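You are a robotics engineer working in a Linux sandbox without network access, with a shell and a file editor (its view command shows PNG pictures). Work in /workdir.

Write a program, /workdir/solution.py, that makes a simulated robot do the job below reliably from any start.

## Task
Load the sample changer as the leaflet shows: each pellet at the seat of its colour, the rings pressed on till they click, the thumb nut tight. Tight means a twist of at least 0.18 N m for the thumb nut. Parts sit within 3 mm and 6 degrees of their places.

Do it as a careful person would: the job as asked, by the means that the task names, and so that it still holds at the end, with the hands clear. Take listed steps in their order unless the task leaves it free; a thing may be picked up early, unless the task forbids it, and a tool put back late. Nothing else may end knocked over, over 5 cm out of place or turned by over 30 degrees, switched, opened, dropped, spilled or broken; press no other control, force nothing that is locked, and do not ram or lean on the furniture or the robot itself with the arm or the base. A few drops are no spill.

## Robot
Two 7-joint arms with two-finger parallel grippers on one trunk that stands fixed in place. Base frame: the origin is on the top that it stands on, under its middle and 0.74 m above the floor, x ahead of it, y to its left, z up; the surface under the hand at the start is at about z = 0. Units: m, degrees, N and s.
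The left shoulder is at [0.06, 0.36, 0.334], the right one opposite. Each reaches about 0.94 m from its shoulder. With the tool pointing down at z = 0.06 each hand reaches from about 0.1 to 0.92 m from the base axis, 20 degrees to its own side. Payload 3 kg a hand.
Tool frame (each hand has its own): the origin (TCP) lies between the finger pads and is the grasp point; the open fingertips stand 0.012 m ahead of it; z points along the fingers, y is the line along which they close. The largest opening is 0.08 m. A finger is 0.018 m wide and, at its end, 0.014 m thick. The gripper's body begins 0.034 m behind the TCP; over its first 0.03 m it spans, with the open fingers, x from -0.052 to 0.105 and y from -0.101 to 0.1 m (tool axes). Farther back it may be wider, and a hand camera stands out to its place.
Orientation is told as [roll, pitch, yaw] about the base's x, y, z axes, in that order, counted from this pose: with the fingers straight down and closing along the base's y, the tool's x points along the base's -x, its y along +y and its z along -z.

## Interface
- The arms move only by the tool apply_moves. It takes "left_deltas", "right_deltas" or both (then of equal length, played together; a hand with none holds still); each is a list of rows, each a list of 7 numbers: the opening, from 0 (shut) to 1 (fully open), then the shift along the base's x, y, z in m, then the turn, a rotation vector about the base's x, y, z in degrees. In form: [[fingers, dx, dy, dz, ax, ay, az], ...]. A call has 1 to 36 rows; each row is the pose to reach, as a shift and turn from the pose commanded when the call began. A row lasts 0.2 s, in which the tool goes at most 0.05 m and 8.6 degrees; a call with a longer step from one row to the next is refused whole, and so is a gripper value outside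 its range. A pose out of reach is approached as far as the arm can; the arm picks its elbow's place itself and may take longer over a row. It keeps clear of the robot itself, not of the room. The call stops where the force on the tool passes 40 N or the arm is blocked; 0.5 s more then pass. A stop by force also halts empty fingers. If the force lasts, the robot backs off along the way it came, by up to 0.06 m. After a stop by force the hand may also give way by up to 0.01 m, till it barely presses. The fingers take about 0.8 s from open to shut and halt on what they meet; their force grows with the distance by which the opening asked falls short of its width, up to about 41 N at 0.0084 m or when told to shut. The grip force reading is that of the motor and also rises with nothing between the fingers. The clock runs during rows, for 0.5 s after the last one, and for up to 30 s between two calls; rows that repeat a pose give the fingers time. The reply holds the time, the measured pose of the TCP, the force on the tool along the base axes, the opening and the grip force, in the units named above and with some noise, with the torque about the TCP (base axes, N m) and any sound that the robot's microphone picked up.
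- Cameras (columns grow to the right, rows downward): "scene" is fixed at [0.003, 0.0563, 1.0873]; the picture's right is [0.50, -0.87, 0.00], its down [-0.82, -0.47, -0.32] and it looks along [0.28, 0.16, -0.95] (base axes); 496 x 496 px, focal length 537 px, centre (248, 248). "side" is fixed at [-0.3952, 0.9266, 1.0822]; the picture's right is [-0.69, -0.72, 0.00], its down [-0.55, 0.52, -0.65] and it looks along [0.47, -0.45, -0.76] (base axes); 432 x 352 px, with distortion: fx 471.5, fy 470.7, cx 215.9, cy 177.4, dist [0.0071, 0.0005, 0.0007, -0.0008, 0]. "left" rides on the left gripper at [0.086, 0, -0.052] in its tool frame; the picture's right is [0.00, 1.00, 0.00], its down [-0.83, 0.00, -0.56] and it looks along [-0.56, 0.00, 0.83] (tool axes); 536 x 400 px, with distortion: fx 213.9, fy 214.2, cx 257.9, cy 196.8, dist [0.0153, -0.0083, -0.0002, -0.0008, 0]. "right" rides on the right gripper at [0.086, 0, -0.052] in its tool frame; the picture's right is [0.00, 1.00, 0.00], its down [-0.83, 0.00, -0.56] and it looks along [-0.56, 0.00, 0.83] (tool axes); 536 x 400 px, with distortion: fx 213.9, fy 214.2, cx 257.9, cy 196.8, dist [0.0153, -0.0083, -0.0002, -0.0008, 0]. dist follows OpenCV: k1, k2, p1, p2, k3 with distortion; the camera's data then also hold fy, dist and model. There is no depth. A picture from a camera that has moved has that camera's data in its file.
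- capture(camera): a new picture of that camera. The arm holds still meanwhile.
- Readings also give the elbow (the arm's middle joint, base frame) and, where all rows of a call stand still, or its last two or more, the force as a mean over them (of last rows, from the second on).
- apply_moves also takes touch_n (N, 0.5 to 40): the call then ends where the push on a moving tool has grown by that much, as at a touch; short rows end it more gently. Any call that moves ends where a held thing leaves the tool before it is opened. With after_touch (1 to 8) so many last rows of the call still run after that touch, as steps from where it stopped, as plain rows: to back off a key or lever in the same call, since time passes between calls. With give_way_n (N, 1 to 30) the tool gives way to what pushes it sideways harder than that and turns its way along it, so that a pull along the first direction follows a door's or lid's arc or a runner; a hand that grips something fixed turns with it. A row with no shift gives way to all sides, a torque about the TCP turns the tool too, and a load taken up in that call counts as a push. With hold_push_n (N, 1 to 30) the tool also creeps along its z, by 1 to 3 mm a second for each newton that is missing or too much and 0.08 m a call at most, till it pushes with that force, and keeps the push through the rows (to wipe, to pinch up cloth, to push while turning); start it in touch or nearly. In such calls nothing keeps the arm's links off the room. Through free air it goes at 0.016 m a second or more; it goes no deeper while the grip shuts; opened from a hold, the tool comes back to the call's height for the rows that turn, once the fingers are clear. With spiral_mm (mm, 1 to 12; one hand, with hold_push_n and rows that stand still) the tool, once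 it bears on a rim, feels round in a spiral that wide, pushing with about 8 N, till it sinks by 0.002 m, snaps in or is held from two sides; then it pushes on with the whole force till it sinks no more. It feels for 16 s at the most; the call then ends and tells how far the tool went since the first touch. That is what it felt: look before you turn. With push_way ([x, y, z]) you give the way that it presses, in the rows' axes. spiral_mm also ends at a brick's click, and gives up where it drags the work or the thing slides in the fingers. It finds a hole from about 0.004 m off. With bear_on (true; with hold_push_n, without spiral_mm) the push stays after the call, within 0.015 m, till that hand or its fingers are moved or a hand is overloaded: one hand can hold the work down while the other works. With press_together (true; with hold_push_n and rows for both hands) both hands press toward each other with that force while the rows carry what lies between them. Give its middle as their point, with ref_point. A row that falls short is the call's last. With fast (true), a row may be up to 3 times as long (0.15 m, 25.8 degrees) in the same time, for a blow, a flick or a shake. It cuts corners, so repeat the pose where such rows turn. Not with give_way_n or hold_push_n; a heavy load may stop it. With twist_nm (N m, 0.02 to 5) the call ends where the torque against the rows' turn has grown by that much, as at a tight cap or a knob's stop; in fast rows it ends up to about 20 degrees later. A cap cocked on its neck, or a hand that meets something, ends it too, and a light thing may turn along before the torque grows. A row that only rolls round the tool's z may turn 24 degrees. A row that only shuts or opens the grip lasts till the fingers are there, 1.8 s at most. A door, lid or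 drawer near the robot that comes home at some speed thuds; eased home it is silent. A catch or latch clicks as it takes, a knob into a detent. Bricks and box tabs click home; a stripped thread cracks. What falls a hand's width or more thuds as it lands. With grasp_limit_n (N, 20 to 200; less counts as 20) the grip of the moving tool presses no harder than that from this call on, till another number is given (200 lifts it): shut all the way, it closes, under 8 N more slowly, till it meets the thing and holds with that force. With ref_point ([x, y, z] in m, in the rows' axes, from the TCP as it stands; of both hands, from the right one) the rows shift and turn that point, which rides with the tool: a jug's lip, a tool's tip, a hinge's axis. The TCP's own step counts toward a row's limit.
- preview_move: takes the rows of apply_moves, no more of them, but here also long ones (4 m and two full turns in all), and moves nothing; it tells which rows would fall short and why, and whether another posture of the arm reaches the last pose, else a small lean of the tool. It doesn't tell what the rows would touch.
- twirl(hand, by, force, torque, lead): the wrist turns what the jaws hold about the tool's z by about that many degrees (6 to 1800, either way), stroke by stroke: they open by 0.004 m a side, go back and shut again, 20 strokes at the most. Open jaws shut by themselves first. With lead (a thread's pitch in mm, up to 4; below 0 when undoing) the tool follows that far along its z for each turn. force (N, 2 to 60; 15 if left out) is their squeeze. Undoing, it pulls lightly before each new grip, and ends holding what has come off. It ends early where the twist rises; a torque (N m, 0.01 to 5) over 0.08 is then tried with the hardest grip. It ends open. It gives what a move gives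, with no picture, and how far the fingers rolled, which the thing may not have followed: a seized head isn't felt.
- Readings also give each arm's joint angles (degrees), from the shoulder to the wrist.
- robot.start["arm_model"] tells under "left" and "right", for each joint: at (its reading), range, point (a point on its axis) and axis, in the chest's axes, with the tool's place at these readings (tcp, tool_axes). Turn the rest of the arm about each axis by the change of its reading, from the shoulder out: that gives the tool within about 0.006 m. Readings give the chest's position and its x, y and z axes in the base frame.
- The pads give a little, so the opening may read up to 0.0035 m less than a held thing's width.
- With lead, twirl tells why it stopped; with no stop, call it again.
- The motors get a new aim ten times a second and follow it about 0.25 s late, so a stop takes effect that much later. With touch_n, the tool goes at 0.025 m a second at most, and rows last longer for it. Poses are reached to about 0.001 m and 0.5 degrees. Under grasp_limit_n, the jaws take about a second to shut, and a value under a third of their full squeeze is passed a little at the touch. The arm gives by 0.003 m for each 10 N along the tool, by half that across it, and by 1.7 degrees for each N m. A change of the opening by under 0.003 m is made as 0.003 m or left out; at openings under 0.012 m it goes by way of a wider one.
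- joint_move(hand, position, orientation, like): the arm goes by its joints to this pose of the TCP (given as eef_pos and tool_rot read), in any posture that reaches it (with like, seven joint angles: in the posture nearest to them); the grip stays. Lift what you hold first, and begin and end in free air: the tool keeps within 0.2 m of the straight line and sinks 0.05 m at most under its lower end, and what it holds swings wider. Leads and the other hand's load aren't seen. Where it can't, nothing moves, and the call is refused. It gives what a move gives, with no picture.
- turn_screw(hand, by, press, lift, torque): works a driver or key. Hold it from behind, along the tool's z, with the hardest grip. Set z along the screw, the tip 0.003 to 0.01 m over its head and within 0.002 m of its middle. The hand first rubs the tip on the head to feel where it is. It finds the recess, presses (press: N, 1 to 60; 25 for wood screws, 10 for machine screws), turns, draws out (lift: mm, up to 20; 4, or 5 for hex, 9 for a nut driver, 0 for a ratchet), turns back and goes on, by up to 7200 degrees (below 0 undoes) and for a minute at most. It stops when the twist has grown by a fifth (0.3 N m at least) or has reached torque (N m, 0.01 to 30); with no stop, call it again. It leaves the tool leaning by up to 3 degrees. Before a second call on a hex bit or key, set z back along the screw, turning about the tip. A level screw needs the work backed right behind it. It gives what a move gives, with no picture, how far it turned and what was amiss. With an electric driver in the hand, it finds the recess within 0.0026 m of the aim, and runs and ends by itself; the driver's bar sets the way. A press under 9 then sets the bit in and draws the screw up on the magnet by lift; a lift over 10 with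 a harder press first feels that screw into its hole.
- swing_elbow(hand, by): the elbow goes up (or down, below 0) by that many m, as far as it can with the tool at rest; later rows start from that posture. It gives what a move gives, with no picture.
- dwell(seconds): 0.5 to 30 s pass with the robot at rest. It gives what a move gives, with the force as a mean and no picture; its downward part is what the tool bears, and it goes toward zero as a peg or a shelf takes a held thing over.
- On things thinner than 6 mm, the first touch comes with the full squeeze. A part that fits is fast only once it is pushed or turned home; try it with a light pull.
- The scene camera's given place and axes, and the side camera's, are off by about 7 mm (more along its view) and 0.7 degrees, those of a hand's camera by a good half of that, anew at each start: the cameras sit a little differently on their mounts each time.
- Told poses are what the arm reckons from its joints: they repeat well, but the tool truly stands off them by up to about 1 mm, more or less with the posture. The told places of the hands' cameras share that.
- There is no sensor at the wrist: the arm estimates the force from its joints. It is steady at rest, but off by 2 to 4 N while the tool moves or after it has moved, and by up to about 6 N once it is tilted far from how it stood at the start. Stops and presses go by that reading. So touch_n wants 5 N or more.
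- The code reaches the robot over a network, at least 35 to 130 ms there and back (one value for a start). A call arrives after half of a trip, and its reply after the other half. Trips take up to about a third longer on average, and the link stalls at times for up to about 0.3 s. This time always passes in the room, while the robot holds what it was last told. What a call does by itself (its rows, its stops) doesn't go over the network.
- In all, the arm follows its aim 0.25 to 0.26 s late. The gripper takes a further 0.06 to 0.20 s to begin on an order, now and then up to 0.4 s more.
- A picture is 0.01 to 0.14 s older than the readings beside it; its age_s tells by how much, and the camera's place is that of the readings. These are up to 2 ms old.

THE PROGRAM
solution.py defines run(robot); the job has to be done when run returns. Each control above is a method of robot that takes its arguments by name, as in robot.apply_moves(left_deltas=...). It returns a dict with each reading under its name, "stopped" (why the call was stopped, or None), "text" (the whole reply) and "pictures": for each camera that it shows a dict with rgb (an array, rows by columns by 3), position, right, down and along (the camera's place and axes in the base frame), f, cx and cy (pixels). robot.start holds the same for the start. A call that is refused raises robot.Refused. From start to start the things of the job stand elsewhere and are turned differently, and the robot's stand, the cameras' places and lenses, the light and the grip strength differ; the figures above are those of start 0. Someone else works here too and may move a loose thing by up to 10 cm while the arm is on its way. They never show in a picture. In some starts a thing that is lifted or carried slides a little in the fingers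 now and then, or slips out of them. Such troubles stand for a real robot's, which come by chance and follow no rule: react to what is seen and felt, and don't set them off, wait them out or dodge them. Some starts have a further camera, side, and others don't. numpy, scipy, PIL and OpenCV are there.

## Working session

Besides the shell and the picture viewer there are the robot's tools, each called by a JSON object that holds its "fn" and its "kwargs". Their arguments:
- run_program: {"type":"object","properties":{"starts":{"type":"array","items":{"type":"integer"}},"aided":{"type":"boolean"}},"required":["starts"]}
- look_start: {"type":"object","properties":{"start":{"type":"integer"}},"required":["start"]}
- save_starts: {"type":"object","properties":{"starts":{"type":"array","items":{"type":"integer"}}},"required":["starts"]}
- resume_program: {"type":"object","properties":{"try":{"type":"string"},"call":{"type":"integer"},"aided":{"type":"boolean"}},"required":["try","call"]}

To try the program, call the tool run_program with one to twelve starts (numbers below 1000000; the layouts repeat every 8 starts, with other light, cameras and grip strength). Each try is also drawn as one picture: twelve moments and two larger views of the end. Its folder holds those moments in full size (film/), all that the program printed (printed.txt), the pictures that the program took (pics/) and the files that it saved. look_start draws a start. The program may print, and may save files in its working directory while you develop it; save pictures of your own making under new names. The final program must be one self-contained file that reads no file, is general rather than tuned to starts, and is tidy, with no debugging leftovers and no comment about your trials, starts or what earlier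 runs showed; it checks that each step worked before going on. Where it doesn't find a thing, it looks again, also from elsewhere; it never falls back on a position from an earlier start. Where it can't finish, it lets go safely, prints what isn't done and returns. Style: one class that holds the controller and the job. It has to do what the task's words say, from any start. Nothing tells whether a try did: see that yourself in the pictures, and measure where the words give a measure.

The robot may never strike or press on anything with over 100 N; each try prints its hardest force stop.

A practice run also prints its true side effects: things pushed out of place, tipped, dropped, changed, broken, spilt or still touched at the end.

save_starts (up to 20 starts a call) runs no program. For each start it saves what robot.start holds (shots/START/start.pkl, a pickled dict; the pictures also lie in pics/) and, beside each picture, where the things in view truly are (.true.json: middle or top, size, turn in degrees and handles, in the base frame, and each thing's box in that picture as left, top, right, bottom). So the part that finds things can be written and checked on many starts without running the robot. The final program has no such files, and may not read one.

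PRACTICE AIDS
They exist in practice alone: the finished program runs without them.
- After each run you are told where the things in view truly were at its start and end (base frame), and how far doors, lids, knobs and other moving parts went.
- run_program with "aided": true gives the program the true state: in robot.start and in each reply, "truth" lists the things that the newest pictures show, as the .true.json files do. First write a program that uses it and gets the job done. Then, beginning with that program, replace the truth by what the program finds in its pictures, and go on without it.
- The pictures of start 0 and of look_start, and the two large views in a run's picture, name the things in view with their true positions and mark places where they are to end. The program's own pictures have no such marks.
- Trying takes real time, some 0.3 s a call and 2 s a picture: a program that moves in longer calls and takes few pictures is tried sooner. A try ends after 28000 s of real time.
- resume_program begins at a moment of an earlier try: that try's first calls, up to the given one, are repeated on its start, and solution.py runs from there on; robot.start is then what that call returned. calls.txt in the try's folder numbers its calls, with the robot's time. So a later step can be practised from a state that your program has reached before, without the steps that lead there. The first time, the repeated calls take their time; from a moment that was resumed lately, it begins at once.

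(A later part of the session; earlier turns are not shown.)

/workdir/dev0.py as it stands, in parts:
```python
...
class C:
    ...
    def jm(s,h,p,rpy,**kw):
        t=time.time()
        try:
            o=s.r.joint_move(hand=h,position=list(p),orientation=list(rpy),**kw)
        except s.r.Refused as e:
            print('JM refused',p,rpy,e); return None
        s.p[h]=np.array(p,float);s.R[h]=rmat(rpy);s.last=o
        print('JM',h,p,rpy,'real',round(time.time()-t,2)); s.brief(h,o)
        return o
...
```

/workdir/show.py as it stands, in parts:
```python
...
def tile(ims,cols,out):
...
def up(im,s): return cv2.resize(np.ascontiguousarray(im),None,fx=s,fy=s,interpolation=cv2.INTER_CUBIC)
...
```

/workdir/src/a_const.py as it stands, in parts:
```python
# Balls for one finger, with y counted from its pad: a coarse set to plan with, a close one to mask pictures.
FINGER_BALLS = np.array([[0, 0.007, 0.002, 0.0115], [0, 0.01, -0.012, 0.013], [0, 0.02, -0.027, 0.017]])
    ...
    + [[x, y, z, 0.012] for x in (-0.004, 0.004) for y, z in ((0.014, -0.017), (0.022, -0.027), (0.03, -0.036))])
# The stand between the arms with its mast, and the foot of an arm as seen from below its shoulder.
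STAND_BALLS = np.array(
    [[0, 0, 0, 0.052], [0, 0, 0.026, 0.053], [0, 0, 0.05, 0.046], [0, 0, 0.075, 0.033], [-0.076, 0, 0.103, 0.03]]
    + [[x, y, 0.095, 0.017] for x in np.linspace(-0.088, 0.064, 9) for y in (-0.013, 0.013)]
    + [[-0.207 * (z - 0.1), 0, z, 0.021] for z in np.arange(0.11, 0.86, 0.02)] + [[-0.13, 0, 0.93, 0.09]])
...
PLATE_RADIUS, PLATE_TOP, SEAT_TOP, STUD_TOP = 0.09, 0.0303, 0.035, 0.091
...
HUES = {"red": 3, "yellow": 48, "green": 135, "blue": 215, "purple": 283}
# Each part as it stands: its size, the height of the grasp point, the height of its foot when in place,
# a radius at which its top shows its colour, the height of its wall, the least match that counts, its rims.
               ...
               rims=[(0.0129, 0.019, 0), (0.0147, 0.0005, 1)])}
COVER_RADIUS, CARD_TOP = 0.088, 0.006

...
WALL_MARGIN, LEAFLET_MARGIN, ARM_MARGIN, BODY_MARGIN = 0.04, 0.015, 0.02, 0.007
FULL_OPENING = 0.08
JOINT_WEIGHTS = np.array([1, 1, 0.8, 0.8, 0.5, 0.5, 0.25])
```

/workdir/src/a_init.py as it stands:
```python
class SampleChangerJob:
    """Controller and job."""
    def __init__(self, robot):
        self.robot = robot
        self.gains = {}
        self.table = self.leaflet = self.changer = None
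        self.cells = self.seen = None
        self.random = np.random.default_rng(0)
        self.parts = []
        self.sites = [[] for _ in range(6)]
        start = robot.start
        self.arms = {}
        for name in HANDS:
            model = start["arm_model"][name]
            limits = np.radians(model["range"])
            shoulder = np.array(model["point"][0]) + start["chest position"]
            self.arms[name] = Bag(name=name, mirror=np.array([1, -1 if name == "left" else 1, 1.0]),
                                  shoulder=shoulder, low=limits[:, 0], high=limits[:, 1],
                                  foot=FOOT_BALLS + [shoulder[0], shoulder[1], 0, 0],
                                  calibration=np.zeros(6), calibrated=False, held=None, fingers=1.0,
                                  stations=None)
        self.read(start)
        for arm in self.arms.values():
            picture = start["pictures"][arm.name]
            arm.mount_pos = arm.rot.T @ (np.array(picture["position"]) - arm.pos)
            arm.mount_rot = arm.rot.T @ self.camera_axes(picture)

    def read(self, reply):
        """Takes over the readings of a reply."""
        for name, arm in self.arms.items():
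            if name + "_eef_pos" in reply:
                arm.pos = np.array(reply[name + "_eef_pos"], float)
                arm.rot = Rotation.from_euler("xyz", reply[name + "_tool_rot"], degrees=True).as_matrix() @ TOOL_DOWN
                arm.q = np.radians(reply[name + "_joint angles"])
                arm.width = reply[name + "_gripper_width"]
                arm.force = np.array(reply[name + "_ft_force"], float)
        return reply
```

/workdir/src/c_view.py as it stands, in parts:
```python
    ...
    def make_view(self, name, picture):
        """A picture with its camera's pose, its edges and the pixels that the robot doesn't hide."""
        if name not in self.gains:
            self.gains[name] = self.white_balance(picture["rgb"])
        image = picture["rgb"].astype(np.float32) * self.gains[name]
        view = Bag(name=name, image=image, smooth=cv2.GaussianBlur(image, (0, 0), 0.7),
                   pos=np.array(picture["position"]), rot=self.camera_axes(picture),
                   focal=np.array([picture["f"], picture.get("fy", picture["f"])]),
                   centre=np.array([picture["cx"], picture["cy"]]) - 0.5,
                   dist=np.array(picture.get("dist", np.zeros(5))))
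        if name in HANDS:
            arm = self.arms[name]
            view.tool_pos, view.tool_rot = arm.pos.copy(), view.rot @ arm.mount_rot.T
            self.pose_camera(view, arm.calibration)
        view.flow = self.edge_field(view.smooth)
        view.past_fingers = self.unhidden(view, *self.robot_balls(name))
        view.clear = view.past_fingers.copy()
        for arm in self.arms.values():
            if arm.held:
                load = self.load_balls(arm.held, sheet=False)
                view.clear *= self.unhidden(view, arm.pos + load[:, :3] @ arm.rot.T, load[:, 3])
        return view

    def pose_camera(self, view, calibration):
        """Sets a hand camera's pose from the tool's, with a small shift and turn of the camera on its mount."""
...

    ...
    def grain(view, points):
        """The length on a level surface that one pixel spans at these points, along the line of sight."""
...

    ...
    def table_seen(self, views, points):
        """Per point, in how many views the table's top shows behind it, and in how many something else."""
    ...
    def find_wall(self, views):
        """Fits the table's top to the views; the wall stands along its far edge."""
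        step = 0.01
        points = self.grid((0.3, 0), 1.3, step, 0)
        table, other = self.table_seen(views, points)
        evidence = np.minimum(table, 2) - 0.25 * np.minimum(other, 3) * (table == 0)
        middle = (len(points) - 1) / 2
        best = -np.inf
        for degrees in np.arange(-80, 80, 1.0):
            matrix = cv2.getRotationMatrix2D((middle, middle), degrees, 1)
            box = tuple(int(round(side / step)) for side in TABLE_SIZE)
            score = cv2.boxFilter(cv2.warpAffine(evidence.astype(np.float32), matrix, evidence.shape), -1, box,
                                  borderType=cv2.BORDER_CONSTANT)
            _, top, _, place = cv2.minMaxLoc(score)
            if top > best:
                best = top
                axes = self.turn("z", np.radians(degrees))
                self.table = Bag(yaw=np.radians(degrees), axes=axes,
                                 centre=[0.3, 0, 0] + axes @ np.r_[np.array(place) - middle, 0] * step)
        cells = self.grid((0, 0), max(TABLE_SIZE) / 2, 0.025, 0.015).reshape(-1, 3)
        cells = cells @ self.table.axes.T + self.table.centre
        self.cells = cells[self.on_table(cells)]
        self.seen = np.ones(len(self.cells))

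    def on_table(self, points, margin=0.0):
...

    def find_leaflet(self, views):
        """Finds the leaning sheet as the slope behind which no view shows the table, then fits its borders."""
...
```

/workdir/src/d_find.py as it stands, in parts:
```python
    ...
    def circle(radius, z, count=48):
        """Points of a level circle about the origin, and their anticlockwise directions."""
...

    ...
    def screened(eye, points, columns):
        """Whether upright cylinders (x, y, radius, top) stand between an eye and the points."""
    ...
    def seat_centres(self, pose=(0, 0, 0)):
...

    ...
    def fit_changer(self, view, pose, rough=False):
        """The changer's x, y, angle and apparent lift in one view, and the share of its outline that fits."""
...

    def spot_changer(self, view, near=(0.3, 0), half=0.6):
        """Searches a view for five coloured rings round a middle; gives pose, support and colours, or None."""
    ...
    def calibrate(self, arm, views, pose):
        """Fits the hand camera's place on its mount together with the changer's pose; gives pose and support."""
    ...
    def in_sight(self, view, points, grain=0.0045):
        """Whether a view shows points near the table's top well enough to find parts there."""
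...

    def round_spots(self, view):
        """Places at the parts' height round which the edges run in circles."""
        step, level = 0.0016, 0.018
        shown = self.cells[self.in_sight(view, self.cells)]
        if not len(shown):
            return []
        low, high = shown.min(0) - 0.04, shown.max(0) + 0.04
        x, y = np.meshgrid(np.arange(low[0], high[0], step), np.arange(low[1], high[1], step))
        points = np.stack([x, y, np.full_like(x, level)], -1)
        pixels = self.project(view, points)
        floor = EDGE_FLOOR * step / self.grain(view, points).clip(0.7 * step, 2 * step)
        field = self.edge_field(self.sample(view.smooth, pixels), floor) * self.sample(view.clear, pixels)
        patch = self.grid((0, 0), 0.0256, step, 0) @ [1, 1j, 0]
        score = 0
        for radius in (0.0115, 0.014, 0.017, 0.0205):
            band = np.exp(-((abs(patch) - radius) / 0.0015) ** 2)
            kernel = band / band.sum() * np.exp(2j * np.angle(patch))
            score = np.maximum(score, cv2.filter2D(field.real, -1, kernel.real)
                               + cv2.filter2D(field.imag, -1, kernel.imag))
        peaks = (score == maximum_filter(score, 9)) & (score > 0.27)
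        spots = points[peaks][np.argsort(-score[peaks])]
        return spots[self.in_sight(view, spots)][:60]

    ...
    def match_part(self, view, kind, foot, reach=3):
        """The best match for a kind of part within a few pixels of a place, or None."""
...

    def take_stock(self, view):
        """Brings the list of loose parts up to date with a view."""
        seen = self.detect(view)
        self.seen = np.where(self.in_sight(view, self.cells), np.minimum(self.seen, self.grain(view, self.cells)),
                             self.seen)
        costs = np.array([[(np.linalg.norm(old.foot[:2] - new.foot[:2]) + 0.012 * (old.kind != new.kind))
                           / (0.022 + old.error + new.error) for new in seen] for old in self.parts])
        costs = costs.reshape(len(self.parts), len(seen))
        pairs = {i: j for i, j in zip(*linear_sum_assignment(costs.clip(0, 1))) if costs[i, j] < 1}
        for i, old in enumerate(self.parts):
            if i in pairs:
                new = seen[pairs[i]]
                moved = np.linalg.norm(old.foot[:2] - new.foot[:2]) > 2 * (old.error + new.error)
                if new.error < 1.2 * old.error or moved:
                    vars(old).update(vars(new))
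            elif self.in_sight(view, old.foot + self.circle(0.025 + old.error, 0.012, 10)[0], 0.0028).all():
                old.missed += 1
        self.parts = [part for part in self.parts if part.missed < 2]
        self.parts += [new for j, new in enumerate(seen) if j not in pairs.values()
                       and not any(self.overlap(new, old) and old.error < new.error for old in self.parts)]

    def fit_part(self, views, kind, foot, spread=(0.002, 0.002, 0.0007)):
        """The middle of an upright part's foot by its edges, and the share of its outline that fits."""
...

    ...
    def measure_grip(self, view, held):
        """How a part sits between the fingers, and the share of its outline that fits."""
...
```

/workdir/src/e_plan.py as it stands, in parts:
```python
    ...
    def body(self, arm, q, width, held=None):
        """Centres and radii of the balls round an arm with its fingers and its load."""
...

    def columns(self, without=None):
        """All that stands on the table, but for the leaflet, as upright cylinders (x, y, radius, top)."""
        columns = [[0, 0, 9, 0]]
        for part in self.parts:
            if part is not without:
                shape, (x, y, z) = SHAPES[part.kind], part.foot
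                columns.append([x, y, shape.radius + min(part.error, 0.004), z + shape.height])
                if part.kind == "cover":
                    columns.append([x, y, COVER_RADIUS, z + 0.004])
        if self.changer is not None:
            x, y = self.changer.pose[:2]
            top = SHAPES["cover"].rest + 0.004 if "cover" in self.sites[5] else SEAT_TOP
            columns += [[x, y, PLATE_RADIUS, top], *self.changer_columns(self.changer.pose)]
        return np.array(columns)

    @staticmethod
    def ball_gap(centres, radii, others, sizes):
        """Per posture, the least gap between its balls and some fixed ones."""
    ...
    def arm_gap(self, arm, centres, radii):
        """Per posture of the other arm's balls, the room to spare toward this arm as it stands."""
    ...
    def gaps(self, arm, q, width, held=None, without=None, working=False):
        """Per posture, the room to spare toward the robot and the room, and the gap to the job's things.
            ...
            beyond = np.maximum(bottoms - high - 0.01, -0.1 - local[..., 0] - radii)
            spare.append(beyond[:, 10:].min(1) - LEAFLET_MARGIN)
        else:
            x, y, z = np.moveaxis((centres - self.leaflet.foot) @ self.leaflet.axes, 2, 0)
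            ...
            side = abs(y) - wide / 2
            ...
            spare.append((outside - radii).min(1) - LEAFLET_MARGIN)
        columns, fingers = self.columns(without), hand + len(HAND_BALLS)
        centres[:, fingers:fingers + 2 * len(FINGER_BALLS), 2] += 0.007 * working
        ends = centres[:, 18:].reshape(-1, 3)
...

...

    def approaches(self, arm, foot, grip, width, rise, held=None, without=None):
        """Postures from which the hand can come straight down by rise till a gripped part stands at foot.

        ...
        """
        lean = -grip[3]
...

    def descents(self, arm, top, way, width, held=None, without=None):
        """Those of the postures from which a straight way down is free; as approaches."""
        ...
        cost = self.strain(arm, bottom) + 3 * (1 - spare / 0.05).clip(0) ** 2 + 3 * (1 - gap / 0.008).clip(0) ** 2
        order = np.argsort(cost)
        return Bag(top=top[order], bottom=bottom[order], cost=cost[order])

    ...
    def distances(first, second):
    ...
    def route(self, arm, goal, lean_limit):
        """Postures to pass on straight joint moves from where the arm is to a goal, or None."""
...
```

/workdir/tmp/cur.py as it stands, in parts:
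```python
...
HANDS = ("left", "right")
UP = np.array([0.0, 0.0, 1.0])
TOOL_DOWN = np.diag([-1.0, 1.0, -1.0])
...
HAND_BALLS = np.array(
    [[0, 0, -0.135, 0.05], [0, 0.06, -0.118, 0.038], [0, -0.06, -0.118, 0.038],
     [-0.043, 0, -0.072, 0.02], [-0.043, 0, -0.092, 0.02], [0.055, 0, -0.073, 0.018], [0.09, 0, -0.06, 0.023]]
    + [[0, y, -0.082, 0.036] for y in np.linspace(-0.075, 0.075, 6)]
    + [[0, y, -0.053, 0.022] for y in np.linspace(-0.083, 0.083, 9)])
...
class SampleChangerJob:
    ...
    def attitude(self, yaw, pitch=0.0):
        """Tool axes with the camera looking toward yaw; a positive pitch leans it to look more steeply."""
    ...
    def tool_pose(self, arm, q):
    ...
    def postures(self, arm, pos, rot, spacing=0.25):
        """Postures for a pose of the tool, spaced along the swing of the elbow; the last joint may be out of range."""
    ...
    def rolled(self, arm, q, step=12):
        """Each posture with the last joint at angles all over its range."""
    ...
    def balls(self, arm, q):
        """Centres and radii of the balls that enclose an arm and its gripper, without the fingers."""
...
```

View /workdir/start0/pics/000_scene.png

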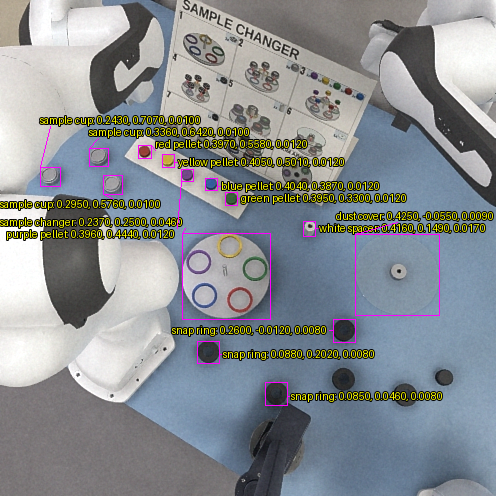

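```bash
cd /workdir && python - <<'EOF'
import re
def sub(f,a,b,n=1):
    s=open(f).read(); assert s.count(a)>=1,(f,a); open(f,'w').write(s.replace(a,b) if n==0 else s.replace(a,b,n))
# constants
s=open('src/a_const.py').read()
i=s.index('# Each part as it stands'); j=s.index('COVER_RADIUS, CARD_TOP')
s=s[:i]+'''# The parts in the leaflet's order, each as it stands: its size, the height of the grasp point, the heights of
# its foot when in place and where it can first meet a rim, a radius at which its top shows its colour, the height
# of its wall, the least match that counts, and its rims: radius, height, the side that shows (0 all, 1 near, -1 far).
SHAPES = {
    "cup": Bag(radius=0.02, height=0.02, grasp=0.0185, rest=0.0303, entry=SEAT_TOP, face=0.007, wall=0.014,
               least=0.52, rims=[(0.0175, 0.0197, 0), (0.01345, 0.0196, 0), (0.0199, 0.0141, 1), (0.02, 0, 1)]),
    "pellet": Bag(radius=0.013, height=0.012, grasp=0.0175, rest=0.0463, entry=0.0503, face=0.007, wall=0.012,
                  least=0.75, rims=[(0.0127, 0.0116, -1), (0.0127, 0.0003, 1)]),
    "ring": Bag(radius=0.021, height=0.017, grasp=0.016, rest=0.0435, entry=0.0503, face=0.0158, wall=0.017,
                least=0.66, rims=[(0.02095, 0.0169, 0), (0.0104, 0.0169, 0), (0.021, 0.0006, 1)]),
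    "spacer": Bag(radius=0.011, height=0.034, grasp=0.032, rest=0.0303, entry=STUD_TOP, face=0.008, wall=0.034,
                  least=0.6, rims=[(0.0109, 0.034, 0), (0.00425, 0.0334, 0), (0.011, 0.0008, 1)]),
    "cover": Bag(radius=0.0158, height=0.018, grasp=0.018, rest=0.0643, entry=STUD_TOP, face=0.0105, wall=0.018,
                 least=0.6, rims=[(0.01575, 0.018, 0), (0.0045, 0.018, 0), (0.0158, 0.004, 1)]),
    "nut": Bag(radius=0.015, height=0.019, grasp=0.016, rest=0.0823, entry=STUD_TOP, face=0.007, wall=0.016,
               least=0.7, rims=[(0.0129, 0.019, 0), (0.0147, 0.0005, 1)])}
SEATS, STUD = range(5), 5
'''+s[j:]
s=s.replace('FULL_OPENING = 0.08\n','''FULL_OPENING, PICK_RISE, TOUCH_FORCE = 0.08, 0.055, 8
SNAP_FORCE, NUT_TORQUE, THREAD_PITCH_MM = 32, 0.28, 1.25
''')
open('src/a_const.py','w').write(s)
sub('src/a_init.py','self.cells = self.seen = None','self.cells = self.unseen = self.bare = None')
sub('src/a_init.py','''calibration=np.zeros(6), calibrated=False, held=None, fingers=1.0,
                                  stations=None)''','''calibration=np.zeros(6), calibrated=False, held=None, fingers=1.0,
                                  stations=None, lens=None, shunned=np.zeros((0, 7)))''')
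sub('src/c_view.py','''        self.cells = cells[self.on_table(cells)]
        self.seen = np.ones(len(self.cells))
''','''        feet = np.vstack([STAND_BALLS[:1]] + [arm.foot for arm in self.arms.values()])
        self.cells = cells[self.on_table(cells) & (cdist(cells, feet[:, :3]) > feet[:, 3]).all(1)]
        self.unseen = np.ones(len(self.cells))
        table, other = self.table_seen(views, self.cells * [1, 1, 0])
        self.bare = table > other
''')
sub('src/d_find.py','''        self.seen = np.where(self.in_sight(view, self.cells), np.minimum(self.seen, self.grain(view, self.cells)),
                             self.seen)
''','''        self.unseen *= 1 - self.chances(view)
''')
sub('src/d_find.py','''    def round_spots(self, view):''','''    def chances(self, view):
        """Per cell of the table, how likely a view is to reveal a part that stands there."""
        return self.in_sight(view, self.cells) * ((0.005 - self.grain(view, self.cells)) / 0.003).clip(0, 0.9)

    def round_spots(self, view):''')
# planning
sub('src/e_plan.py','''    def columns(self, without=None):
        """All that stands on the table, but for the leaflet, as upright cylinders (x, y, radius, top)."""
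        columns = [[0, 0, 9, 0]]
''','''    def columns(self, without=None):
        """All that stands on the table, but for the leaflet, as upright cylinders (x, y, radius, top)."""
        columns = []
''')
sub('src/e_plan.py','        return np.array(columns)\n','        return np.reshape(columns, (-1, 4))\n')
sub('src/e_plan.py','''        columns, fingers = self.columns(without), hand + len(HAND_BALLS)
''','''        columns = np.vstack([[0, 0, 9, 0 if working else SHAPES["spacer"].height], self.columns(without)])
        fingers = hand + len(HAND_BALLS)
''')
s=open('src/e_plan.py').read()
i=s.index('    def approaches('); j=s.index('    def descents(')
s=s[:i]+'''    def approaches(self, arm, foot, grip, width, rise, held=None, without=None, slant=False):
        """Postures from which the hand can come down by rise till a gripped part stands at foot.

        It comes straight down, or with slant along the fingers. Gives the postures above and below,
        and what each costs, the cheapest first.
        """
        lean = -grip[3]
        if abs(lean) < 0.05:
            top = self.rolled(arm, self.postures(arm, foot + (rise - grip[2]) * UP, TOOL_DOWN))
        else:
            tools = [self.attitude(yaw, lean) for yaw in np.radians(np.arange(0, 360, 10))]
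            top = np.vstack([self.postures(arm, foot + rise * (-tool[:, 2] if slant else UP)
                                           - tool @ TOOL_DOWN @ grip[:3], tool, 0.4) for tool in tools])
        way = self.tool_pose(arm, top)[1][:, :, 2] if slant else -UP
        return self.descents(arm, top, rise * way, width, held, without)

'''+s[j:]
s=s.replace('''        order = np.argsort(cost)
        return Bag(top''','''        cost += 6 * (self.distances(top, arm.shunned) < 0.3).sum(1)
        order = np.argsort(cost)
        return Bag(top''')
open('src/e_plan.py','w').write(s)
EOF
cat > src/f_move.py <<'EOF'

    # ---------------------------------------------------------------- moving

    def move(self, arm, pos=None, rot=None, step=0.03, **options):
        """Takes the tool along a straight line, in rows of about a step at the most; gives the reply."""
        shift = np.zeros(3) if pos is None else pos - arm.pos
        turn = np.zeros(3) if rot is None else Rotation.from_matrix(rot @ arm.rot.T).as_rotvec(degrees=True)
        count = min(int(max(np.linalg.norm(shift) / step, np.linalg.norm(turn) / 6)) + 1, 36)
        rows = np.c_[np.full(count, arm.fingers), np.outer(np.arange(1, count + 1) / count, np.r_[shift, turn])]
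        reply = self.read(self.robot.apply_moves(**{arm.name + "_deltas": rows.tolist()}, **options))
        self.check_hold(arm)
        return reply

    def reach(self, arm, pos, rot=None, within=0.002, **options):
        """Moves the tool to a place and makes up for what it falls short; tells whether it is there."""
        for _ in range(3):
            stopped = self.move(arm, pos, rot, **options)["stopped"]
            if stopped or np.linalg.norm(arm.pos - pos) < within:
                break
        return np.linalg.norm(arm.pos - pos) < max(within, 0.002)

    def set_fingers(self, arm, width):
        arm.fingers = min(width / FULL_OPENING, 1.0)
        self.move(arm)

    def check_hold(self, arm):
        """Raises if the part has left the fingers, and marks where to look for it."""
        if arm.held and arm.width < 2 * SHAPES[arm.held.kind].radius - 0.008:
            kind, arm.held = arm.held.kind, None
            self.suspect(arm.pos)
            raise RuntimeError(f"the {kind} slipped out of the fingers")

    def travel(self, arm, goal):
        """Brings an arm to a posture by joint moves along a free route; tells whether it got there."""
        for _ in range(3):
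            path = self.route(arm, goal, 0.35 if arm.held else 0.9)
            if path is None:
                return False
            legs = []
            for first, second in zip([arm.q] + path, path):
                count = 1 + int((abs(second - first) / np.r_[[0.7] * 6, 2.2]).max())
                legs += list(np.linspace(first, second, count + 1)[1:])
            if all(self.swing(arm, q) for q in legs):
                return True
        return False

    def swing(self, arm, q):
        """One joint move; tells whether it ended in the posture asked for."""
        pos, rot = self.tool_pose(arm, q[None])
        angles = Rotation.from_matrix(rot[0] @ TOOL_DOWN).as_euler("xyz", degrees=True)
        try:
            reply = self.read(self.robot.joint_move(hand=arm.name, position=pos[0].tolist(),
                                                    orientation=angles.tolist(), like=np.degrees(q).tolist()))
        except self.robot.Refused:
            return False
        self.check_hold(arm)
        return not reply["stopped"] and abs(arm.q - q).max() < 0.2 and np.linalg.norm(arm.pos - pos[0]) < 0.012

    def free_stations(self, arm, lowest):
        q = self.stations(arm)
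        q = q[self.tool_pose(arm, q)[0][:, 2] > lowest]
        spare, gap = self.gaps(arm, q, FULL_OPENING, arm.held)
        return q[(spare > 0.025) & (gap > 0.03) & (self.distances(q, arm.shunned) > 0.3).all(1)]

    def make_way(self, arm, q):
        """Sends the other arm to wait elsewhere if it is in the way of these postures."""
        idle = self.other(arm)
        centres, radii = self.body(arm, q, FULL_OPENING, arm.held)
        room = self.arm_gap(idle, centres, radii).min()
        if room > 0.04:
            return
        places = self.free_stations(idle, 0.25)
        rooms = self.ball_gap(*self.balls(idle, places), centres.reshape(-1, 3), np.tile(radii, len(q))) - ARM_MARGIN
        worth = 25 * rooms.clip(None, 0.2) - 0.4 * self.distances(places, idle.q[None])[:, 0]
        for i in np.argsort(-worth)[:4]:
            if rooms[i] > room + 0.01 and self.travel(idle, places[i]):
                return

    def go(self, arm, ways):
        """Brings an arm to the upper end of the best of some approaches; gives the posture at its lower end."""
        costs = ways.cost + 0.5 * self.distances(ways.top, arm.q[None])[:, 0]
        for _ in range(min(len(costs), 4)):
            i = costs.argmin()
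            ends = np.array([ways.top[i], ways.bottom[i]])
            self.make_way(arm, np.vstack([np.linspace(arm.q, ends[0], 6), ends[1]]))
            clear = self.arm_gap(self.other(arm), *self.body(arm, ends, arm.width, arm.held)).min() > -0.005
            if clear and self.travel(arm, ends[0]):
                return ends[1]
            arm.shunned = np.vstack([arm.shunned, ends[0]])
            costs += 6 * (self.distances(ways.top, ends[:1])[:, 0] < 0.6)
        raise RuntimeError(f"the {arm.name} arm finds no free way")

    # ---------------------------------------------------------------- looking

    def look(self, camera):
        if camera in HANDS:
            self.read(self.robot.dwell(seconds=0.5))
            self.check_hold(self.arms[camera])
        return self.make_view(camera, self.robot.capture(camera=camera)["pictures"][camera])

    def suspect(self, place):
        """Marks the table round a place as worth a new look."""
        apart = np.linalg.norm(self.cells[:, :2] - place[:2], axis=1)
        self.unseen = 0.1 * self.unseen + np.exp(-(apart / 0.11) ** 2) + 0.02 * np.exp(-apart / 0.3)

    def prospect(self, arm, q):
        """The chances that the hand's camera would have in a posture."""
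        pos, rot = self.tool_pose(arm, q[None])
        view = Bag(**vars(arm.lens), tool_pos=pos[0], tool_rot=rot[0])
        self.pose_camera(view, arm.calibration)
        posts = [[0, 0, 0.04, 0.9]] + [[*each.shoulder[:2], 0.08, 0.42] for each in self.arms.values()]
        return self.chances(view) * ~self.screened(view.pos, self.cells, posts)

    def look_elsewhere(self, lowest=0.15):
        """Takes a hand's camera to where it shows the most of what is unseen; gives the view."""
        options = []
        for arm in self.arms.values():
            q = self.free_stations(arm, lowest)[:250]
            gains = np.array([self.prospect(arm, each) @ self.unseen for each in q])
            gains /= 1 + 0.15 * self.distances(q, arm.q[None])[:, 0]
            options += [(gains[i], arm, q[i]) for i in np.argsort(-gains)[:3]]
        for _, arm, q in sorted(options, key=lambda option: -option[0]):
            if self.travel(arm, q):
                self.unseen *= 1 - 0.4 * self.prospect(arm, q)
                return self.look(arm.name)
            arm.shunned = np.vstack([arm.shunned, q])
        raise RuntimeError("no camera can be brought to a new place")

    def survey(self):
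        """Finds the wall, the leaflet, the changer and the loose parts."""
        pictures = self.robot.start["pictures"]
        views = [self.make_view(name, picture) for name, picture in pictures.items()]
        self.find_wall(views)
        for view in views:
            if view.name in HANDS:
                arm = self.arms[view.name]
                arm.lens = Bag(name=view.name, focal=view.focal, centre=view.centre, dist=view.dist,
                               clear=np.ones_like(view.clear))
                self.reach(arm, np.r_[arm.pos[:2], max(arm.pos[2], 0.34)], within=0.01)
        for count in range(16):
            views.append(self.look_elsewhere(0.33))
            self.unseen *= 1 - self.chances(views[-1])
            if count % 3 == 2:
                views += [self.look(name) for name in pictures if name not in HANDS]
            if count >= 5:
                self.find_leaflet(views)
                sightings = [self.spot_changer(view) for view in views if view.name in HANDS]
                self.changer = max(filter(None, sightings), key=lambda seen: seen.support, default=None)
                if self.leaflet is not None and self.changer is not None:
                    break
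        else:
            raise RuntimeError("the leaflet or the changer isn't to be seen")
        self.find_wall(views)
        for arm in self.arms.values():
            self.calibrate_hand(arm)
        for view in views:
            if view.name in HANDS:
                self.pose_camera(view, self.arms[view.name].calibration)
        self.find_leaflet(views)
        for view in sorted(views, key=lambda view: view.name in HANDS):
            self.take_stock(view)
        for _ in range(4):
            if all(sum(part.kind == kind for part in self.parts) >= len(self.sites_of(kind)) for kind in SHAPES):
                break
            self.take_stock(self.look_elsewhere())

    def over_changer(self, arm):
        """Postures from which the hand's camera shows the whole changer, as approaches without a way down."""
        offsets = np.vstack([np.zeros(3), self.circle(0.04, 0, 5)[0], self.circle(0.08, 0.02, 7)[0]])
        centre = np.r_[self.changer.pose[:2], 0]
        spots = np.vstack([centre + offsets + z * UP for z in (0.145, 0.19)])
        q = np.vstack([self.rolled(arm, self.postures(arm, spot, TOOL_DOWN, 0.6), 25) for spot in spots])
        ways = self.descents(arm, q, np.zeros(3), FULL_OPENING, arm.held)
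        pos, rot = self.tool_pose(arm, ways.top)
        ahead, aside = np.einsum("nj,njk->kn", centre - pos, rot)[:2] * [[-1], [1]]
        ways.cost += (np.hypot(ahead + 0.015, 0.7 * aside) / 0.05) ** 2
        ways.cost += 5 * (self.gaps(arm, ways.top, FULL_OPENING, arm.held, working=True)[1] < 0.025)
        return ways

    def calibrate_hand(self, arm):
        """Looks at the changer from several sides to learn how the camera sits on this hand."""
        ways = self.over_changer(arm)
        pos, rot = self.tool_pose(arm, ways.top)
        views = []
        for count in range(7):
            self.go(arm, ways)
            views.append(self.look(arm.name))
            ways.cost += 4 * np.exp(3 * (rot[:, :, 0] @ arm.rot[:, 0] - 1))
            ways.cost += 1.5 * np.exp(-(np.linalg.norm(pos - arm.pos, axis=1) / 0.04) ** 2)
            if count >= 3:
                pose, support = self.calibrate(arm, views, self.changer.pose)
                if support > 0.5:
                    self.changer.pose, arm.calibrated = pose, True
                    return
        raise RuntimeError(f"the {arm.name} hand's camera doesn't show the changer well")

    def follow_changer(self, view):
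        """Measures the changer anew in a close view; tells whether it shows there."""
        pose, support = self.fit_changer(view, np.r_[self.changer.pose[:3], 0])
        if support < 0.45:
            seen = self.spot_changer(view, self.changer.pose, 0.15)
            if seen is None:
                return False
            seen.pose[2] += seen.colours.index(self.changer.colours[0]) * 2 * np.pi / 5
            pose, support = self.fit_changer(view, np.r_[seen.pose[:3], 0])
        if support >= 0.45:
            self.changer.pose = pose
        return support >= 0.45
EOF
cat > src/g_job.py <<'EOF'

    # ---------------------------------------------------------------- taking parts

    @staticmethod
    def sites_of(kind):
        return list(SEATS) if kind in ("cup", "pellet", "ring") else [STUD]

    def belongs(self, part, site):
        return part.kind != "pellet" or part.colour == self.changer.colours[site]

    def place_of(self, kind, site):
        """Where the middle of a part's foot is to be."""
        pose = self.changer.pose
        return np.r_[(pose if site == STUD else self.seat_centres(pose)[site])[:2], SHAPES[kind].rest]

    def grip_for(self, kind, lean=0.0):
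        return np.r_[self.turn("y", lean) @ [0, 0, -SHAPES[kind].grasp - 0.002 * (lean != 0)], lean]

    def ways_to_take(self, arm, part, lean=0.0):
        held = Bag(kind=part.kind, grip=self.grip_for(part.kind, lean))
        return self.approaches(arm, part.foot, held.grip, 2 * SHAPES[part.kind].radius + 0.014, PICK_RISE, held, part,
                               slant=True)

    def ways_to_place(self, arm, held, site):
        shape = SHAPES[held.kind]
        rise = max(shape.entry + 0.03 - shape.rest, 0.045)
        return self.approaches(arm, self.place_of(held.kind, site), held.grip, 2 * shape.radius + 0.008, rise, held)

    def wanted_parts(self, kind, sites):
        """The known parts for these sites; searches the table while there is none."""
        for count in range(14):
            parts = [part for part in self.parts if part.kind == kind and any(self.belongs(part, s) for s in sites)]
            if parts:
                return parts
            if count == 7:
                self.unseen[:] = 1
            self.take_stock(self.look_elsewhere())
        raise RuntimeError(f"no {kind} is to be seen")

    def choose(self, kind, sites):
        """The arm, the part, the lean of the hand and the site that suit best for the next move."""
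        def least(ways):
            return ways.cost.min(initial=np.inf)

        def placing(arm, lean, site):
            if kind == "nut" and lean:
                return 8.0
            return min(least(self.ways_to_place(arm, Bag(kind=kind, grip=self.grip_for(kind, lean)), site)), 8.0)

        parts, arms = self.wanted_parts(kind, sites), list(self.arms.values())
        take = np.array([[min(least(self.ways_to_take(arm, part)), 30) + 0.8 * (arm.pos[2] > 0.24)
                          + 3 * (0.1 - part.score).clip(0) / 0.1 for part in parts] for arm in arms])
        place = np.array([[placing(arm, 0.0, site) for site in sites] for arm in arms])
        fits = np.array([[self.belongs(part, site) for site in sites] for part in parts])
        costs = take[:, :, None] + place[:, None] + 100 * ~fits
        i, j = min(zip(*linear_sum_assignment(costs.min(0))), key=lambda pair: costs.min(0)[pair])
        k = costs[:, i, j].argmin()
        best = (costs[k, i, j], arms[k], 0.0)
        for degrees in (-15, 15, -30, 30, -45) if take[k, i] > 3.5 else ():
            lean, handicap = np.radians(degrees), 1 + abs(degrees) / 20
            for arm in arms:
                cost = handicap + least(self.ways_to_take(arm, parts[i], lean)) if handicap + 1 < best[0] else np.inf
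                if cost < best[0]:
                    best = min(best, (cost + placing(arm, lean, sites[j]), arm, lean), key=lambda option: option[0])
        if best[0] >= 30:
            raise RuntimeError(f"no hand can get at the {kind}")
        return best[1], parts[i], best[2], sites[j]

    def tool_for(self, arm, grip, foot):
        """The pose of the tool, facing as it does now, in which a gripped part stands upright at a place."""
        rot = self.attitude(np.arctan2(-arm.rot[0, 1], arm.rot[1, 1]), -grip[3])
        return foot - rot @ TOOL_DOWN @ grip[:3], rot

    def lose_track(self, part):
        self.parts = [known for known in self.parts if known is not part]
        self.suspect(part.foot)

    def take(self, arm, part, lean, site):
        """Picks a part up; raises if it isn't where it was seen, or isn't caught."""
        kind, shape, grip = part.kind, SHAPES[part.kind], self.grip_for(part.kind, lean)
        opening = 2 * shape.radius + 0.014
        for _ in range(3):
            planned = part.foot.copy()
            self.set_fingers(arm, opening)
            self.go(arm, self.ways_to_take(arm, part, lean))
            above = self.look(arm.name)
            self.take_stock(above)
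            found = part.kind == kind and self.belongs(part, site) and self.match_part(above, kind, part.foot)
            if not found or found.score < 0:
                if part.kind == kind and self.belongs(part, site):
                    self.lose_track(part)
                raise RuntimeError(f"the {kind} isn't where it was seen")
            part.foot, _ = self.fit_part([above], kind, found.foot)
            if np.linalg.norm(part.foot - planned) < 0.008:
                break
        pos, rot = self.tool_for(arm, grip, part.foot)
        top, start = pos - PICK_RISE * rot[:, 2], arm.q
        if not self.reach(arm, pos - 0.03 * rot[:, 2], rot, within=0.002, touch_n=TOUCH_FORCE) or not self.reach(
                arm, pos, rot, within=0.0012, step=0.004, touch_n=TOUCH_FORCE):
            arm.shunned = np.vstack([arm.shunned, start])
            self.reach(arm, top)
            raise RuntimeError(f"the fingers didn't get round the {kind}")
        between = self.look(arm.name)
        foot, support = self.fit_part([between], kind, part.foot)
        if support < 0.3:
            self.reach(arm, top)
            raise RuntimeError(f"the {kind} isn't between the fingers")
        self.set_fingers(arm, 0)
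        if abs(arm.width - 2 * shape.radius + 0.001) > 0.004:
            self.set_fingers(arm, opening)
            self.reach(arm, top)
            raise RuntimeError(f"the {kind} wasn't caught")
        grip[:3] = (foot - arm.pos) @ arm.rot @ TOOL_DOWN * [1, 0, 1]
        self.parts = [known for known in self.parts if known is not part]
        arm.held = Bag(kind=kind, colour=part.colour, grip=grip, site=site, tries=0)
        self.reach(arm, top, within=0.005, step=0.015)

    # ---------------------------------------------------------------- putting parts in place

    def sight_grip(self, arm, view):
        grip, support = self.measure_grip(view, arm.held)
        if support > 0.35:
            arm.held.grip = grip
        return support > 0.35

    def let_go(self, arm, rise):
        """Opens the fingers a little and draws them straight up."""
        held, arm.held = arm.held, None
        self.set_fingers(arm, 2 * SHAPES[held.kind].radius + 0.008)
        self.reach(arm, arm.pos + rise * UP, within=0.004, step=0.015)

    def set_aside(self, arm):
        """Stands the held part on a free spot, where a hand that reaches its site can take it from above."""
        held, shape = arm.held, SHAPES[arm.held.kind]
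        upright = Bag(kind=held.kind, grip=self.grip_for(held.kind))
        takers = [each for each in self.arms.values() if len(self.ways_to_place(each, upright, held.site).cost)]
        size = COVER_RADIUS if held.kind == "cover" else shape.radius
        columns, spots = self.columns(), self.cells * [1, 1, 0]
        room = np.minimum((cdist(spots[:, :2], columns[:, :2]) - columns[:, 2]).min(1) - 0.02,
                          cdist(spots, spots[~self.bare]).min(1, initial=1)) - size
        spots = spots[(room > 0.025) & self.on_table(spots, size + 0.06)]
        handy = sum(abs(np.linalg.norm((spots - each.shoulder)[:, :2], axis=1) - 0.42) for each in [arm] + takers)
        for spot in spots[np.argsort(handy + 0.4 * np.linalg.norm(spots - arm.pos, axis=1))][:120:3]:
            part = Bag(kind=held.kind, colour=held.colour, foot=spot, score=0.2, missed=0, error=0.003)
            ways = self.approaches(arm, spot, held.grip, 2 * shape.radius + 0.008, PICK_RISE, held)
            if ways.cost.min(initial=9) < 4 and (not takers or any(
                    self.ways_to_take(each, part).cost.min(initial=9) < 2.5 for each in takers)):
                break
        else:
            raise RuntimeError(f"there is no free spot for the {held.kind}")
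        self.go(arm, ways)
        view = self.look(arm.name)
        self.sight_grip(arm, view)
        self.take_stock(view)
        if any(np.linalg.norm((known.foot - spot)[:2]) < size + 0.04 for known in self.parts):
            raise RuntimeError("the free spot is taken")
        pos, rot = self.tool_for(arm, held.grip, spot)
        self.reach(arm, pos + 0.012 * UP, rot, touch_n=TOUCH_FORCE)
        self.move(arm, pos - 0.005 * UP, step=0.0015, touch_n=TOUCH_FORCE)
        self.let_go(arm, PICK_RISE)
        self.parts.append(part)

    def line_up(self, arm, site):
        """Brings the held part over its site and measures both; tells whether this arm can put it there."""
        held = arm.held
        for _ in range(4):
            ways = self.ways_to_place(arm, held, site)
            if not len(ways.cost) or (held.kind == "nut" and abs(held.grip[3]) > 0.05):
                return False
            planned, lean = self.place_of(held.kind, site), held.grip[3]
            self.go(arm, ways)
            view = self.look(arm.name)
            if not self.sight_grip(arm, view):
                return False
            if not self.follow_changer(view):
                arm.shunned = np.vstack([arm.shunned, arm.q])
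            elif np.linalg.norm(self.place_of(held.kind, site) - planned) < 0.005 and abs(held.grip[3] - lean) < 0.06:
                return True
        raise RuntimeError("the changer isn't where it was seen")

    def lower(self, arm, pos, depth):
        """Lowers the held part till the tool is within depth of a place; feels for the way in if it stops short."""
        for _ in range(3):
            if arm.pos[2] > pos[2] + 0.018:
                self.move(arm, arm.pos - 0.012 * UP, step=0.001, touch_n=TOUCH_FORCE)
                self.move(arm, np.r_[arm.pos[:2], pos[2] + 0.004], step=0.003, touch_n=TOUCH_FORCE)
            if arm.pos[2] < pos[2] + 0.018:
                self.move(arm, np.r_[arm.pos[:2], pos[2] - 0.004], step=0.001, touch_n=TOUCH_FORCE)
            if arm.pos[2] < pos[2] + depth:
                return True
            self.move(arm, hold_push_n=10, spiral_mm=3, push_way=[0, 0, -1])
            if arm.pos[2] < pos[2] + depth:
                return True
        return False

    def place(self, arm):
        """Puts the held part in its place, or aside for another grip."""
        held, shape = arm.held, SHAPES[arm.held.kind]
        held.tries += 1
        if held.tries > 3 or not self.line_up(arm, held.site):
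            return self.set_aside(arm)
        pos, rot = self.tool_for(arm, held.grip, self.place_of(held.kind, held.site))
        top, start = arm.pos.copy(), arm.q
        entry = pos + (shape.entry - shape.rest) * UP
        if not self.reach(arm, entry + 0.004 * UP, rot, within=0.0003, touch_n=TOUCH_FORCE):
            arm.shunned = np.vstack([arm.shunned, start])
            self.reach(arm, top)
            raise RuntimeError(f"the {held.kind} didn't get down to its place")
        if held.kind == "nut":
            return self.screw_on(arm, pos)
        home = self.lower(arm, pos, 0.004 if held.kind == "ring" else 0.0018)
        if home and held.kind == "ring":
            home = "snap" in str(self.move(arm, arm.pos - 0.018 * UP, step=0.001, touch_n=SNAP_FORCE).get("heard"))
            self.move(arm, arm.pos + 0.006 * UP, step=0.003)
        if not home:
            self.reach(arm, np.r_[arm.pos[:2], top[2]], step=0.01)
            raise RuntimeError(f"the {held.kind} didn't go home")
        self.let_go(arm, top[2] - pos[2])
        self.sites[held.site].append(held.kind)
        self.inspect(arm, held.kind, held.site)

    def screw_on(self, arm, pos):
        raise SystemExit

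    def inspect(self, arm, kind, site):
        view = self.look(arm.name)
        self.follow_changer(view)
        place = self.place_of(kind, site)
        foot, support = self.fit_part([view], kind, place, (0.002, 0.002, 0.002))
        return foot - place, support

    # ---------------------------------------------------------------- the job

    def open_sites(self, kind):
        return [site for site in self.sites_of(kind) if kind not in self.sites[site]]

    def load(self, kind):
        """One step of the leaflet: puts every part of a kind in its place."""
        for _ in range(10 + 3 * len(self.sites_of(kind))):
            if not self.open_sites(kind):
                return
            try:
                if not any(arm.held for arm in self.arms.values()):
                    self.take(*self.choose(kind, self.open_sites(kind)))
                self.place(next(arm for arm in self.arms.values() if arm.held))
            except (RuntimeError, self.robot.Refused) as setback:
                print(f"Setback: {setback}.")
        if self.open_sites(kind):
            raise RuntimeError(f"too many setbacks with the {kind}")

    def run(self):
        try:
            self.survey()
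            for kind in SHAPES:
                self.load(kind)
            print("The sample changer is loaded.")
        except (RuntimeError, self.robot.Refused) as reason:
            missing = [f"{len(self.open_sites(kind))} x {kind}" for kind in SHAPES if self.open_sites(kind)]
            print(f"Giving up: {reason}. Not in place: {', '.join(missing)}.")


def run(robot):
    SampleChangerJob(robot).run()
EOF
cat > devtail.py <<'EOF'


# ======== development harness ========
import pickle as _pk, time as _tm, traceback as _tb, os as _os
np.set_printoptions(suppress=True, linewidth=250, precision=4)
_LOG = [None]
def _w(*a):
    if _LOG[0]: print(*a, file=_LOG[0], flush=True)
def _f(x, d=0):
    if isinstance(x, Bag):
        if hasattr(x, 'shoulder'): return x.name
        if hasattr(x, 'image'): return 'view%s' % getattr(x, 'n', '')
        if hasattr(x, 'top'): return 'ways(%d,%s)' % (len(x.cost), np.round(x.cost.min(initial=99), 1))
        return '{' + ' '.join('%s=%s' % (k, _f(v)) for k, v in vars(x).items()) + '}'
    if isinstance(x, np.ndarray): return str(np.round(x, 4)).replace('\n', '') if x.size < 11 else 'arr%s' % (x.shape,)
    if isinstance(x, (list, tuple)): return '(' + ', '.join(_f(v) for v in x[:7]) + ')'
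    if isinstance(x, (float, np.floating)): return '%.4g' % x
    return str(x)[:200]
class _Rec:
    def __init__(s, robot):
        s.r = robot; s.start = robot.start; s.Refused = robot.Refused; s.n = 0; s.pics = 0
        s.f = open('rec.pkl', 'wb') if not hasattr(robot, 'replay') else None
        s.dump('start', {}, robot.start)
    def dump(s, name, kw, o):
        if s.f is None: return
        if isinstance(o, dict):
            o = dict(o); o['pictures'] = {k: dict(p, rgb=cv2.imencode('.png', p['rgb'])[1]) for k, p in o.get('pictures', {}).items()}
        _pk.dump((name, kw, o), s.f); s.f.flush()
    def __getattr__(s, name):
        def call(**kw):
            s.n += 1; t = _tm.time()
            try: o = getattr(s.r, name)(**kw)
            except s.Refused as e:
                s.dump(name, kw, str(e)); _w('   #%d %s REFUSED %s' % (s.n, name, e)); raise
            s.dump(name, kw, o)
            h = kw.get('hand') or ('left' if 'left_deltas' in kw else 'right' if 'right_deltas' in kw else None)
            if h:
                rows = kw.get(h + '_deltas')
                a = ('n%d g%.2f d%s' % (len(rows), rows[-1][0], np.round(np.array(rows[-1][1:4]) * 1e3, 1)) if rows else
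                     'dq%s' % np.round(np.array(o[h + '_joint angles']) - kw['like']).astype(int) if 'like' in kw else '')
                opt = {k: v for k, v in kw.items() if k not in ('hand', h + '_deltas', 'like', 'position', 'orientation')}
                ex = {k: v for k, v in o.items() if not k.startswith(('left_', 'right_', 'chest')) and k not in ('text', 'time', 'pictures', 'stopped', 'truth') and 'allow' not in k}
                _w('   #%d t%.0f r%.1f %s %s %s %s -> %s %s F%s w%.4f %s %s' % (s.n, o['time'], _tm.time() - t, name[:5], h[0], a, opt or '',
                   np.round(np.array(o[h + '_eef_pos']) * 1e3, 1), np.array(o[h + '_tool_rot']), np.array(o[h + '_ft_force']), o[h + '_gripper_width'], 'STOP ' + str(o['stopped']) if o['stopped'] else '', ex or ''))
            return o
        return call
def _wrap(name, enter=False):
    fn = getattr(SampleChangerJob, name, None)
    if fn is None: return
    def g(self, *a, **k):
        t = _tm.process_time()
        if enter: _w('>', name, _f(a))
        try: r = fn(self, *a, **k)
        except RuntimeError as e:
            _w('!', name, e); raise
        if name == 'look': r.n = self.robot.n; return r
        if name == 'take_stock':
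            _w(' =', name, _f(a), a[0].name, {k: sum(p.kind == k for p in self.parts) for k in SHAPES}); return r
        if name == 'survey':
            _w(' = table', _f(self.table), 'leaflet', _f(self.leaflet), 'changer', _f(self.changer))
            for p in self.parts: _w('     ', _f(p))
        if name == 'calibrate': _w('     cal', _f(a[0].calibration))
        if name == 'route' and r is not None and len(r) == 1: return r
        if not enter or r is not None: _w(' =', name, '' if enter else _f(a[:2]), '->', _f(r) if name != 'route' else r and len(r), 'cpu%.1f' % (_tm.process_time() - t))
        return r
    setattr(SampleChangerJob, name, g)
for _n in 'survey take place set_aside calibrate_hand screw_on look_elsewhere'.split(): _wrap(_n, True)
for _n in 'look take_stock choose fit_part fit_changer measure_grip calibrate route inspect'.split(): _wrap(_n)
_choose = SampleChangerJob.choose
def _saving(self, *a):
    if self.robot.f is not None:
        _pk.dump({k: v for k, v in vars(self).items() if k != 'robot'}, open('state%d.pkl' % self.robot.n, 'wb'))
        _w('state', self.robot.n)
    return _choose(self, *a)
SampleChangerJob.choose = _saving
_spot = SampleChangerJob.spot_changer
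def _quiet(self, *a, **k):
    f, _LOG[0] = _LOG[0], None
    try: return _spot(self, *a, **k)
    finally: _LOG[0] = f
SampleChangerJob.spot_changer = _quiet
def run(robot):
    _LOG[0] = open('log.txt', 'w'); t = _tm.time()
    rec = _Rec(robot)
    try:
        if RESUME:
            job = SampleChangerJob.__new__(SampleChangerJob); vars(job).update(_pk.load(open(RESUME, 'rb'))); job.robot = rec
            job.survey = lambda: None
        else:
            job = SampleChangerJob(rec)
        job.run()
    except BaseException:
        _w(_tb.format_exc()); print(_tb.format_exc()[-600:])
    print('calls', rec.n, 'real %.0f cpu %.0f' % (_tm.time() - t, _tm.process_time()))
EOF
cat > build.py <<'EOF'
import sys,os
ORDER=['a_head','a_const','a_init','b_kin','c_view','d_find','e_plan','f_move','g_job']
def source(): return ''.join(open(f'/workdir/src/{n}.py').read() for n in ORDER if os.path.exists(f'/workdir/src/{n}.py'))
if __name__=='__main__':
    s=source()
    if sys.argv[1:2]==['dev']:
        s+='\nRESUME=%r\n'%(os.path.abspath(sys.argv[2]) if len(sys.argv)>2 else None)+open('/workdir/devtail.py').read()
        for f in sys.argv[3:]: s+=open(f).read()
    compile(s,'solution.py','exec')
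    open('/workdir/solution.py','w').write(s)
EOF
cat > fake.py <<'EOF'
# kinematic stand-in: joint moves succeed exactly, pictures are the start pictures (only to shake out errors)
from lib import *
import traceback
class Fake:
    Refused=ZeroDivisionError
    def __init__(s,i): s.start=load(i); s.state={k:v for k,v in s.start.items() if k!='pictures'}; s.state['stopped']=None
    def joint_move(s,hand,position,orientation,like):
        s.state.update({hand+'_eef_pos':position,hand+'_tool_rot':orientation,hand+'_joint angles':like});print('jm',hand,np.round(position,2),np.round(orientation));return s.state
    def apply_moves(s,**k): return s.state
    def dwell(s,**k): return s.state
    def capture(s,camera): return s.start
if __name__=='__main__':
    J=SampleChangerJob(Fake(int(sys.argv[1])));t=time.time()
    try: J.survey()
    except Exception: traceback.print_exc()
    print(time.time()-t)
EOF
python build.py dev && timeout 300 python fake.py 2 2>&1 | tail -30; df -h /workdir | tail -1
```

```text
RuntimeError: the leaflet or the changer isn't to be seen
jm left [0.43 0.54 0.44] [ -0.   0. -28.]
jm right [0.43 0.01 0.43] [-4.  0. 55.]
jm right [ 0.32 -0.1   0.45] [ -0.  -0. 110.]
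jm left [0.6  0.48 0.48] [ 9.  3. -2.]
jm left [0.73 0.41 0.47] [-0.  0. 25.]
jm right [ 0.23 -0.05  0.38] [   0.    0. -131.]
jm right [ 0.08 -0.07  0.43] [  1.  -9. 152.]
jm right [-0.06 -0.13  0.46] [16.  2. 79.]
jm right [-0.17 -0.13  0.45] [ 0.  0. 34.]
jm left [0.73 0.41 0.47] [-0.  0. 25.]
jm left [0.56 0.26 0.54] [ 12.  10. -48.]
jm left [0.38 0.26 0.53] [  -2.   14. -122.]
jm left [0.25 0.27 0.4 ] [  0.   0. 154.]
jm left [0.17 0.2  0.44] [   0.   -0. -141.]
jm left [0.07 0.17 0.47] [  0.   0. -78.]
jm right [ 0.05 -0.09  0.6 ] [-24.  -8. 121.]
jm right [ 0.36 -0.16  0.4 ] [-0.  0. 82.]
jm left [0.25 0.09 0.53] [ -0.   0. -26.]
jm left [0.53 0.19 0.52] [-0.  0. 26.]
jm left [0.7  0.52 0.42] [-0. -0. 78.]
jm right [ 0.36 -0.16  0.4 ] [-0.  0. 82.]
jm left [0.7  0.52 0.42] [-0. -0. 78.]
jm right [ 0.36 -0.16  0.4 ] [-0.  0. 82.]
jm right [ 0.29 -0.25  0.42] [  0.  -0. 109.]
jm right [ 0.21 -0.31  0.41] [  0.   0. 135.]
jm left [0.7  0.51 0.39] [ -1.   4. -15.]
jm left [0.7  0.52 0.42] [   0.    0. -105.]
jm left [0.7  0.52 0.42] [   0.    0. -105.]
34.17886781692505
/dev/vda        252G  1.9G   80G   3% /
```

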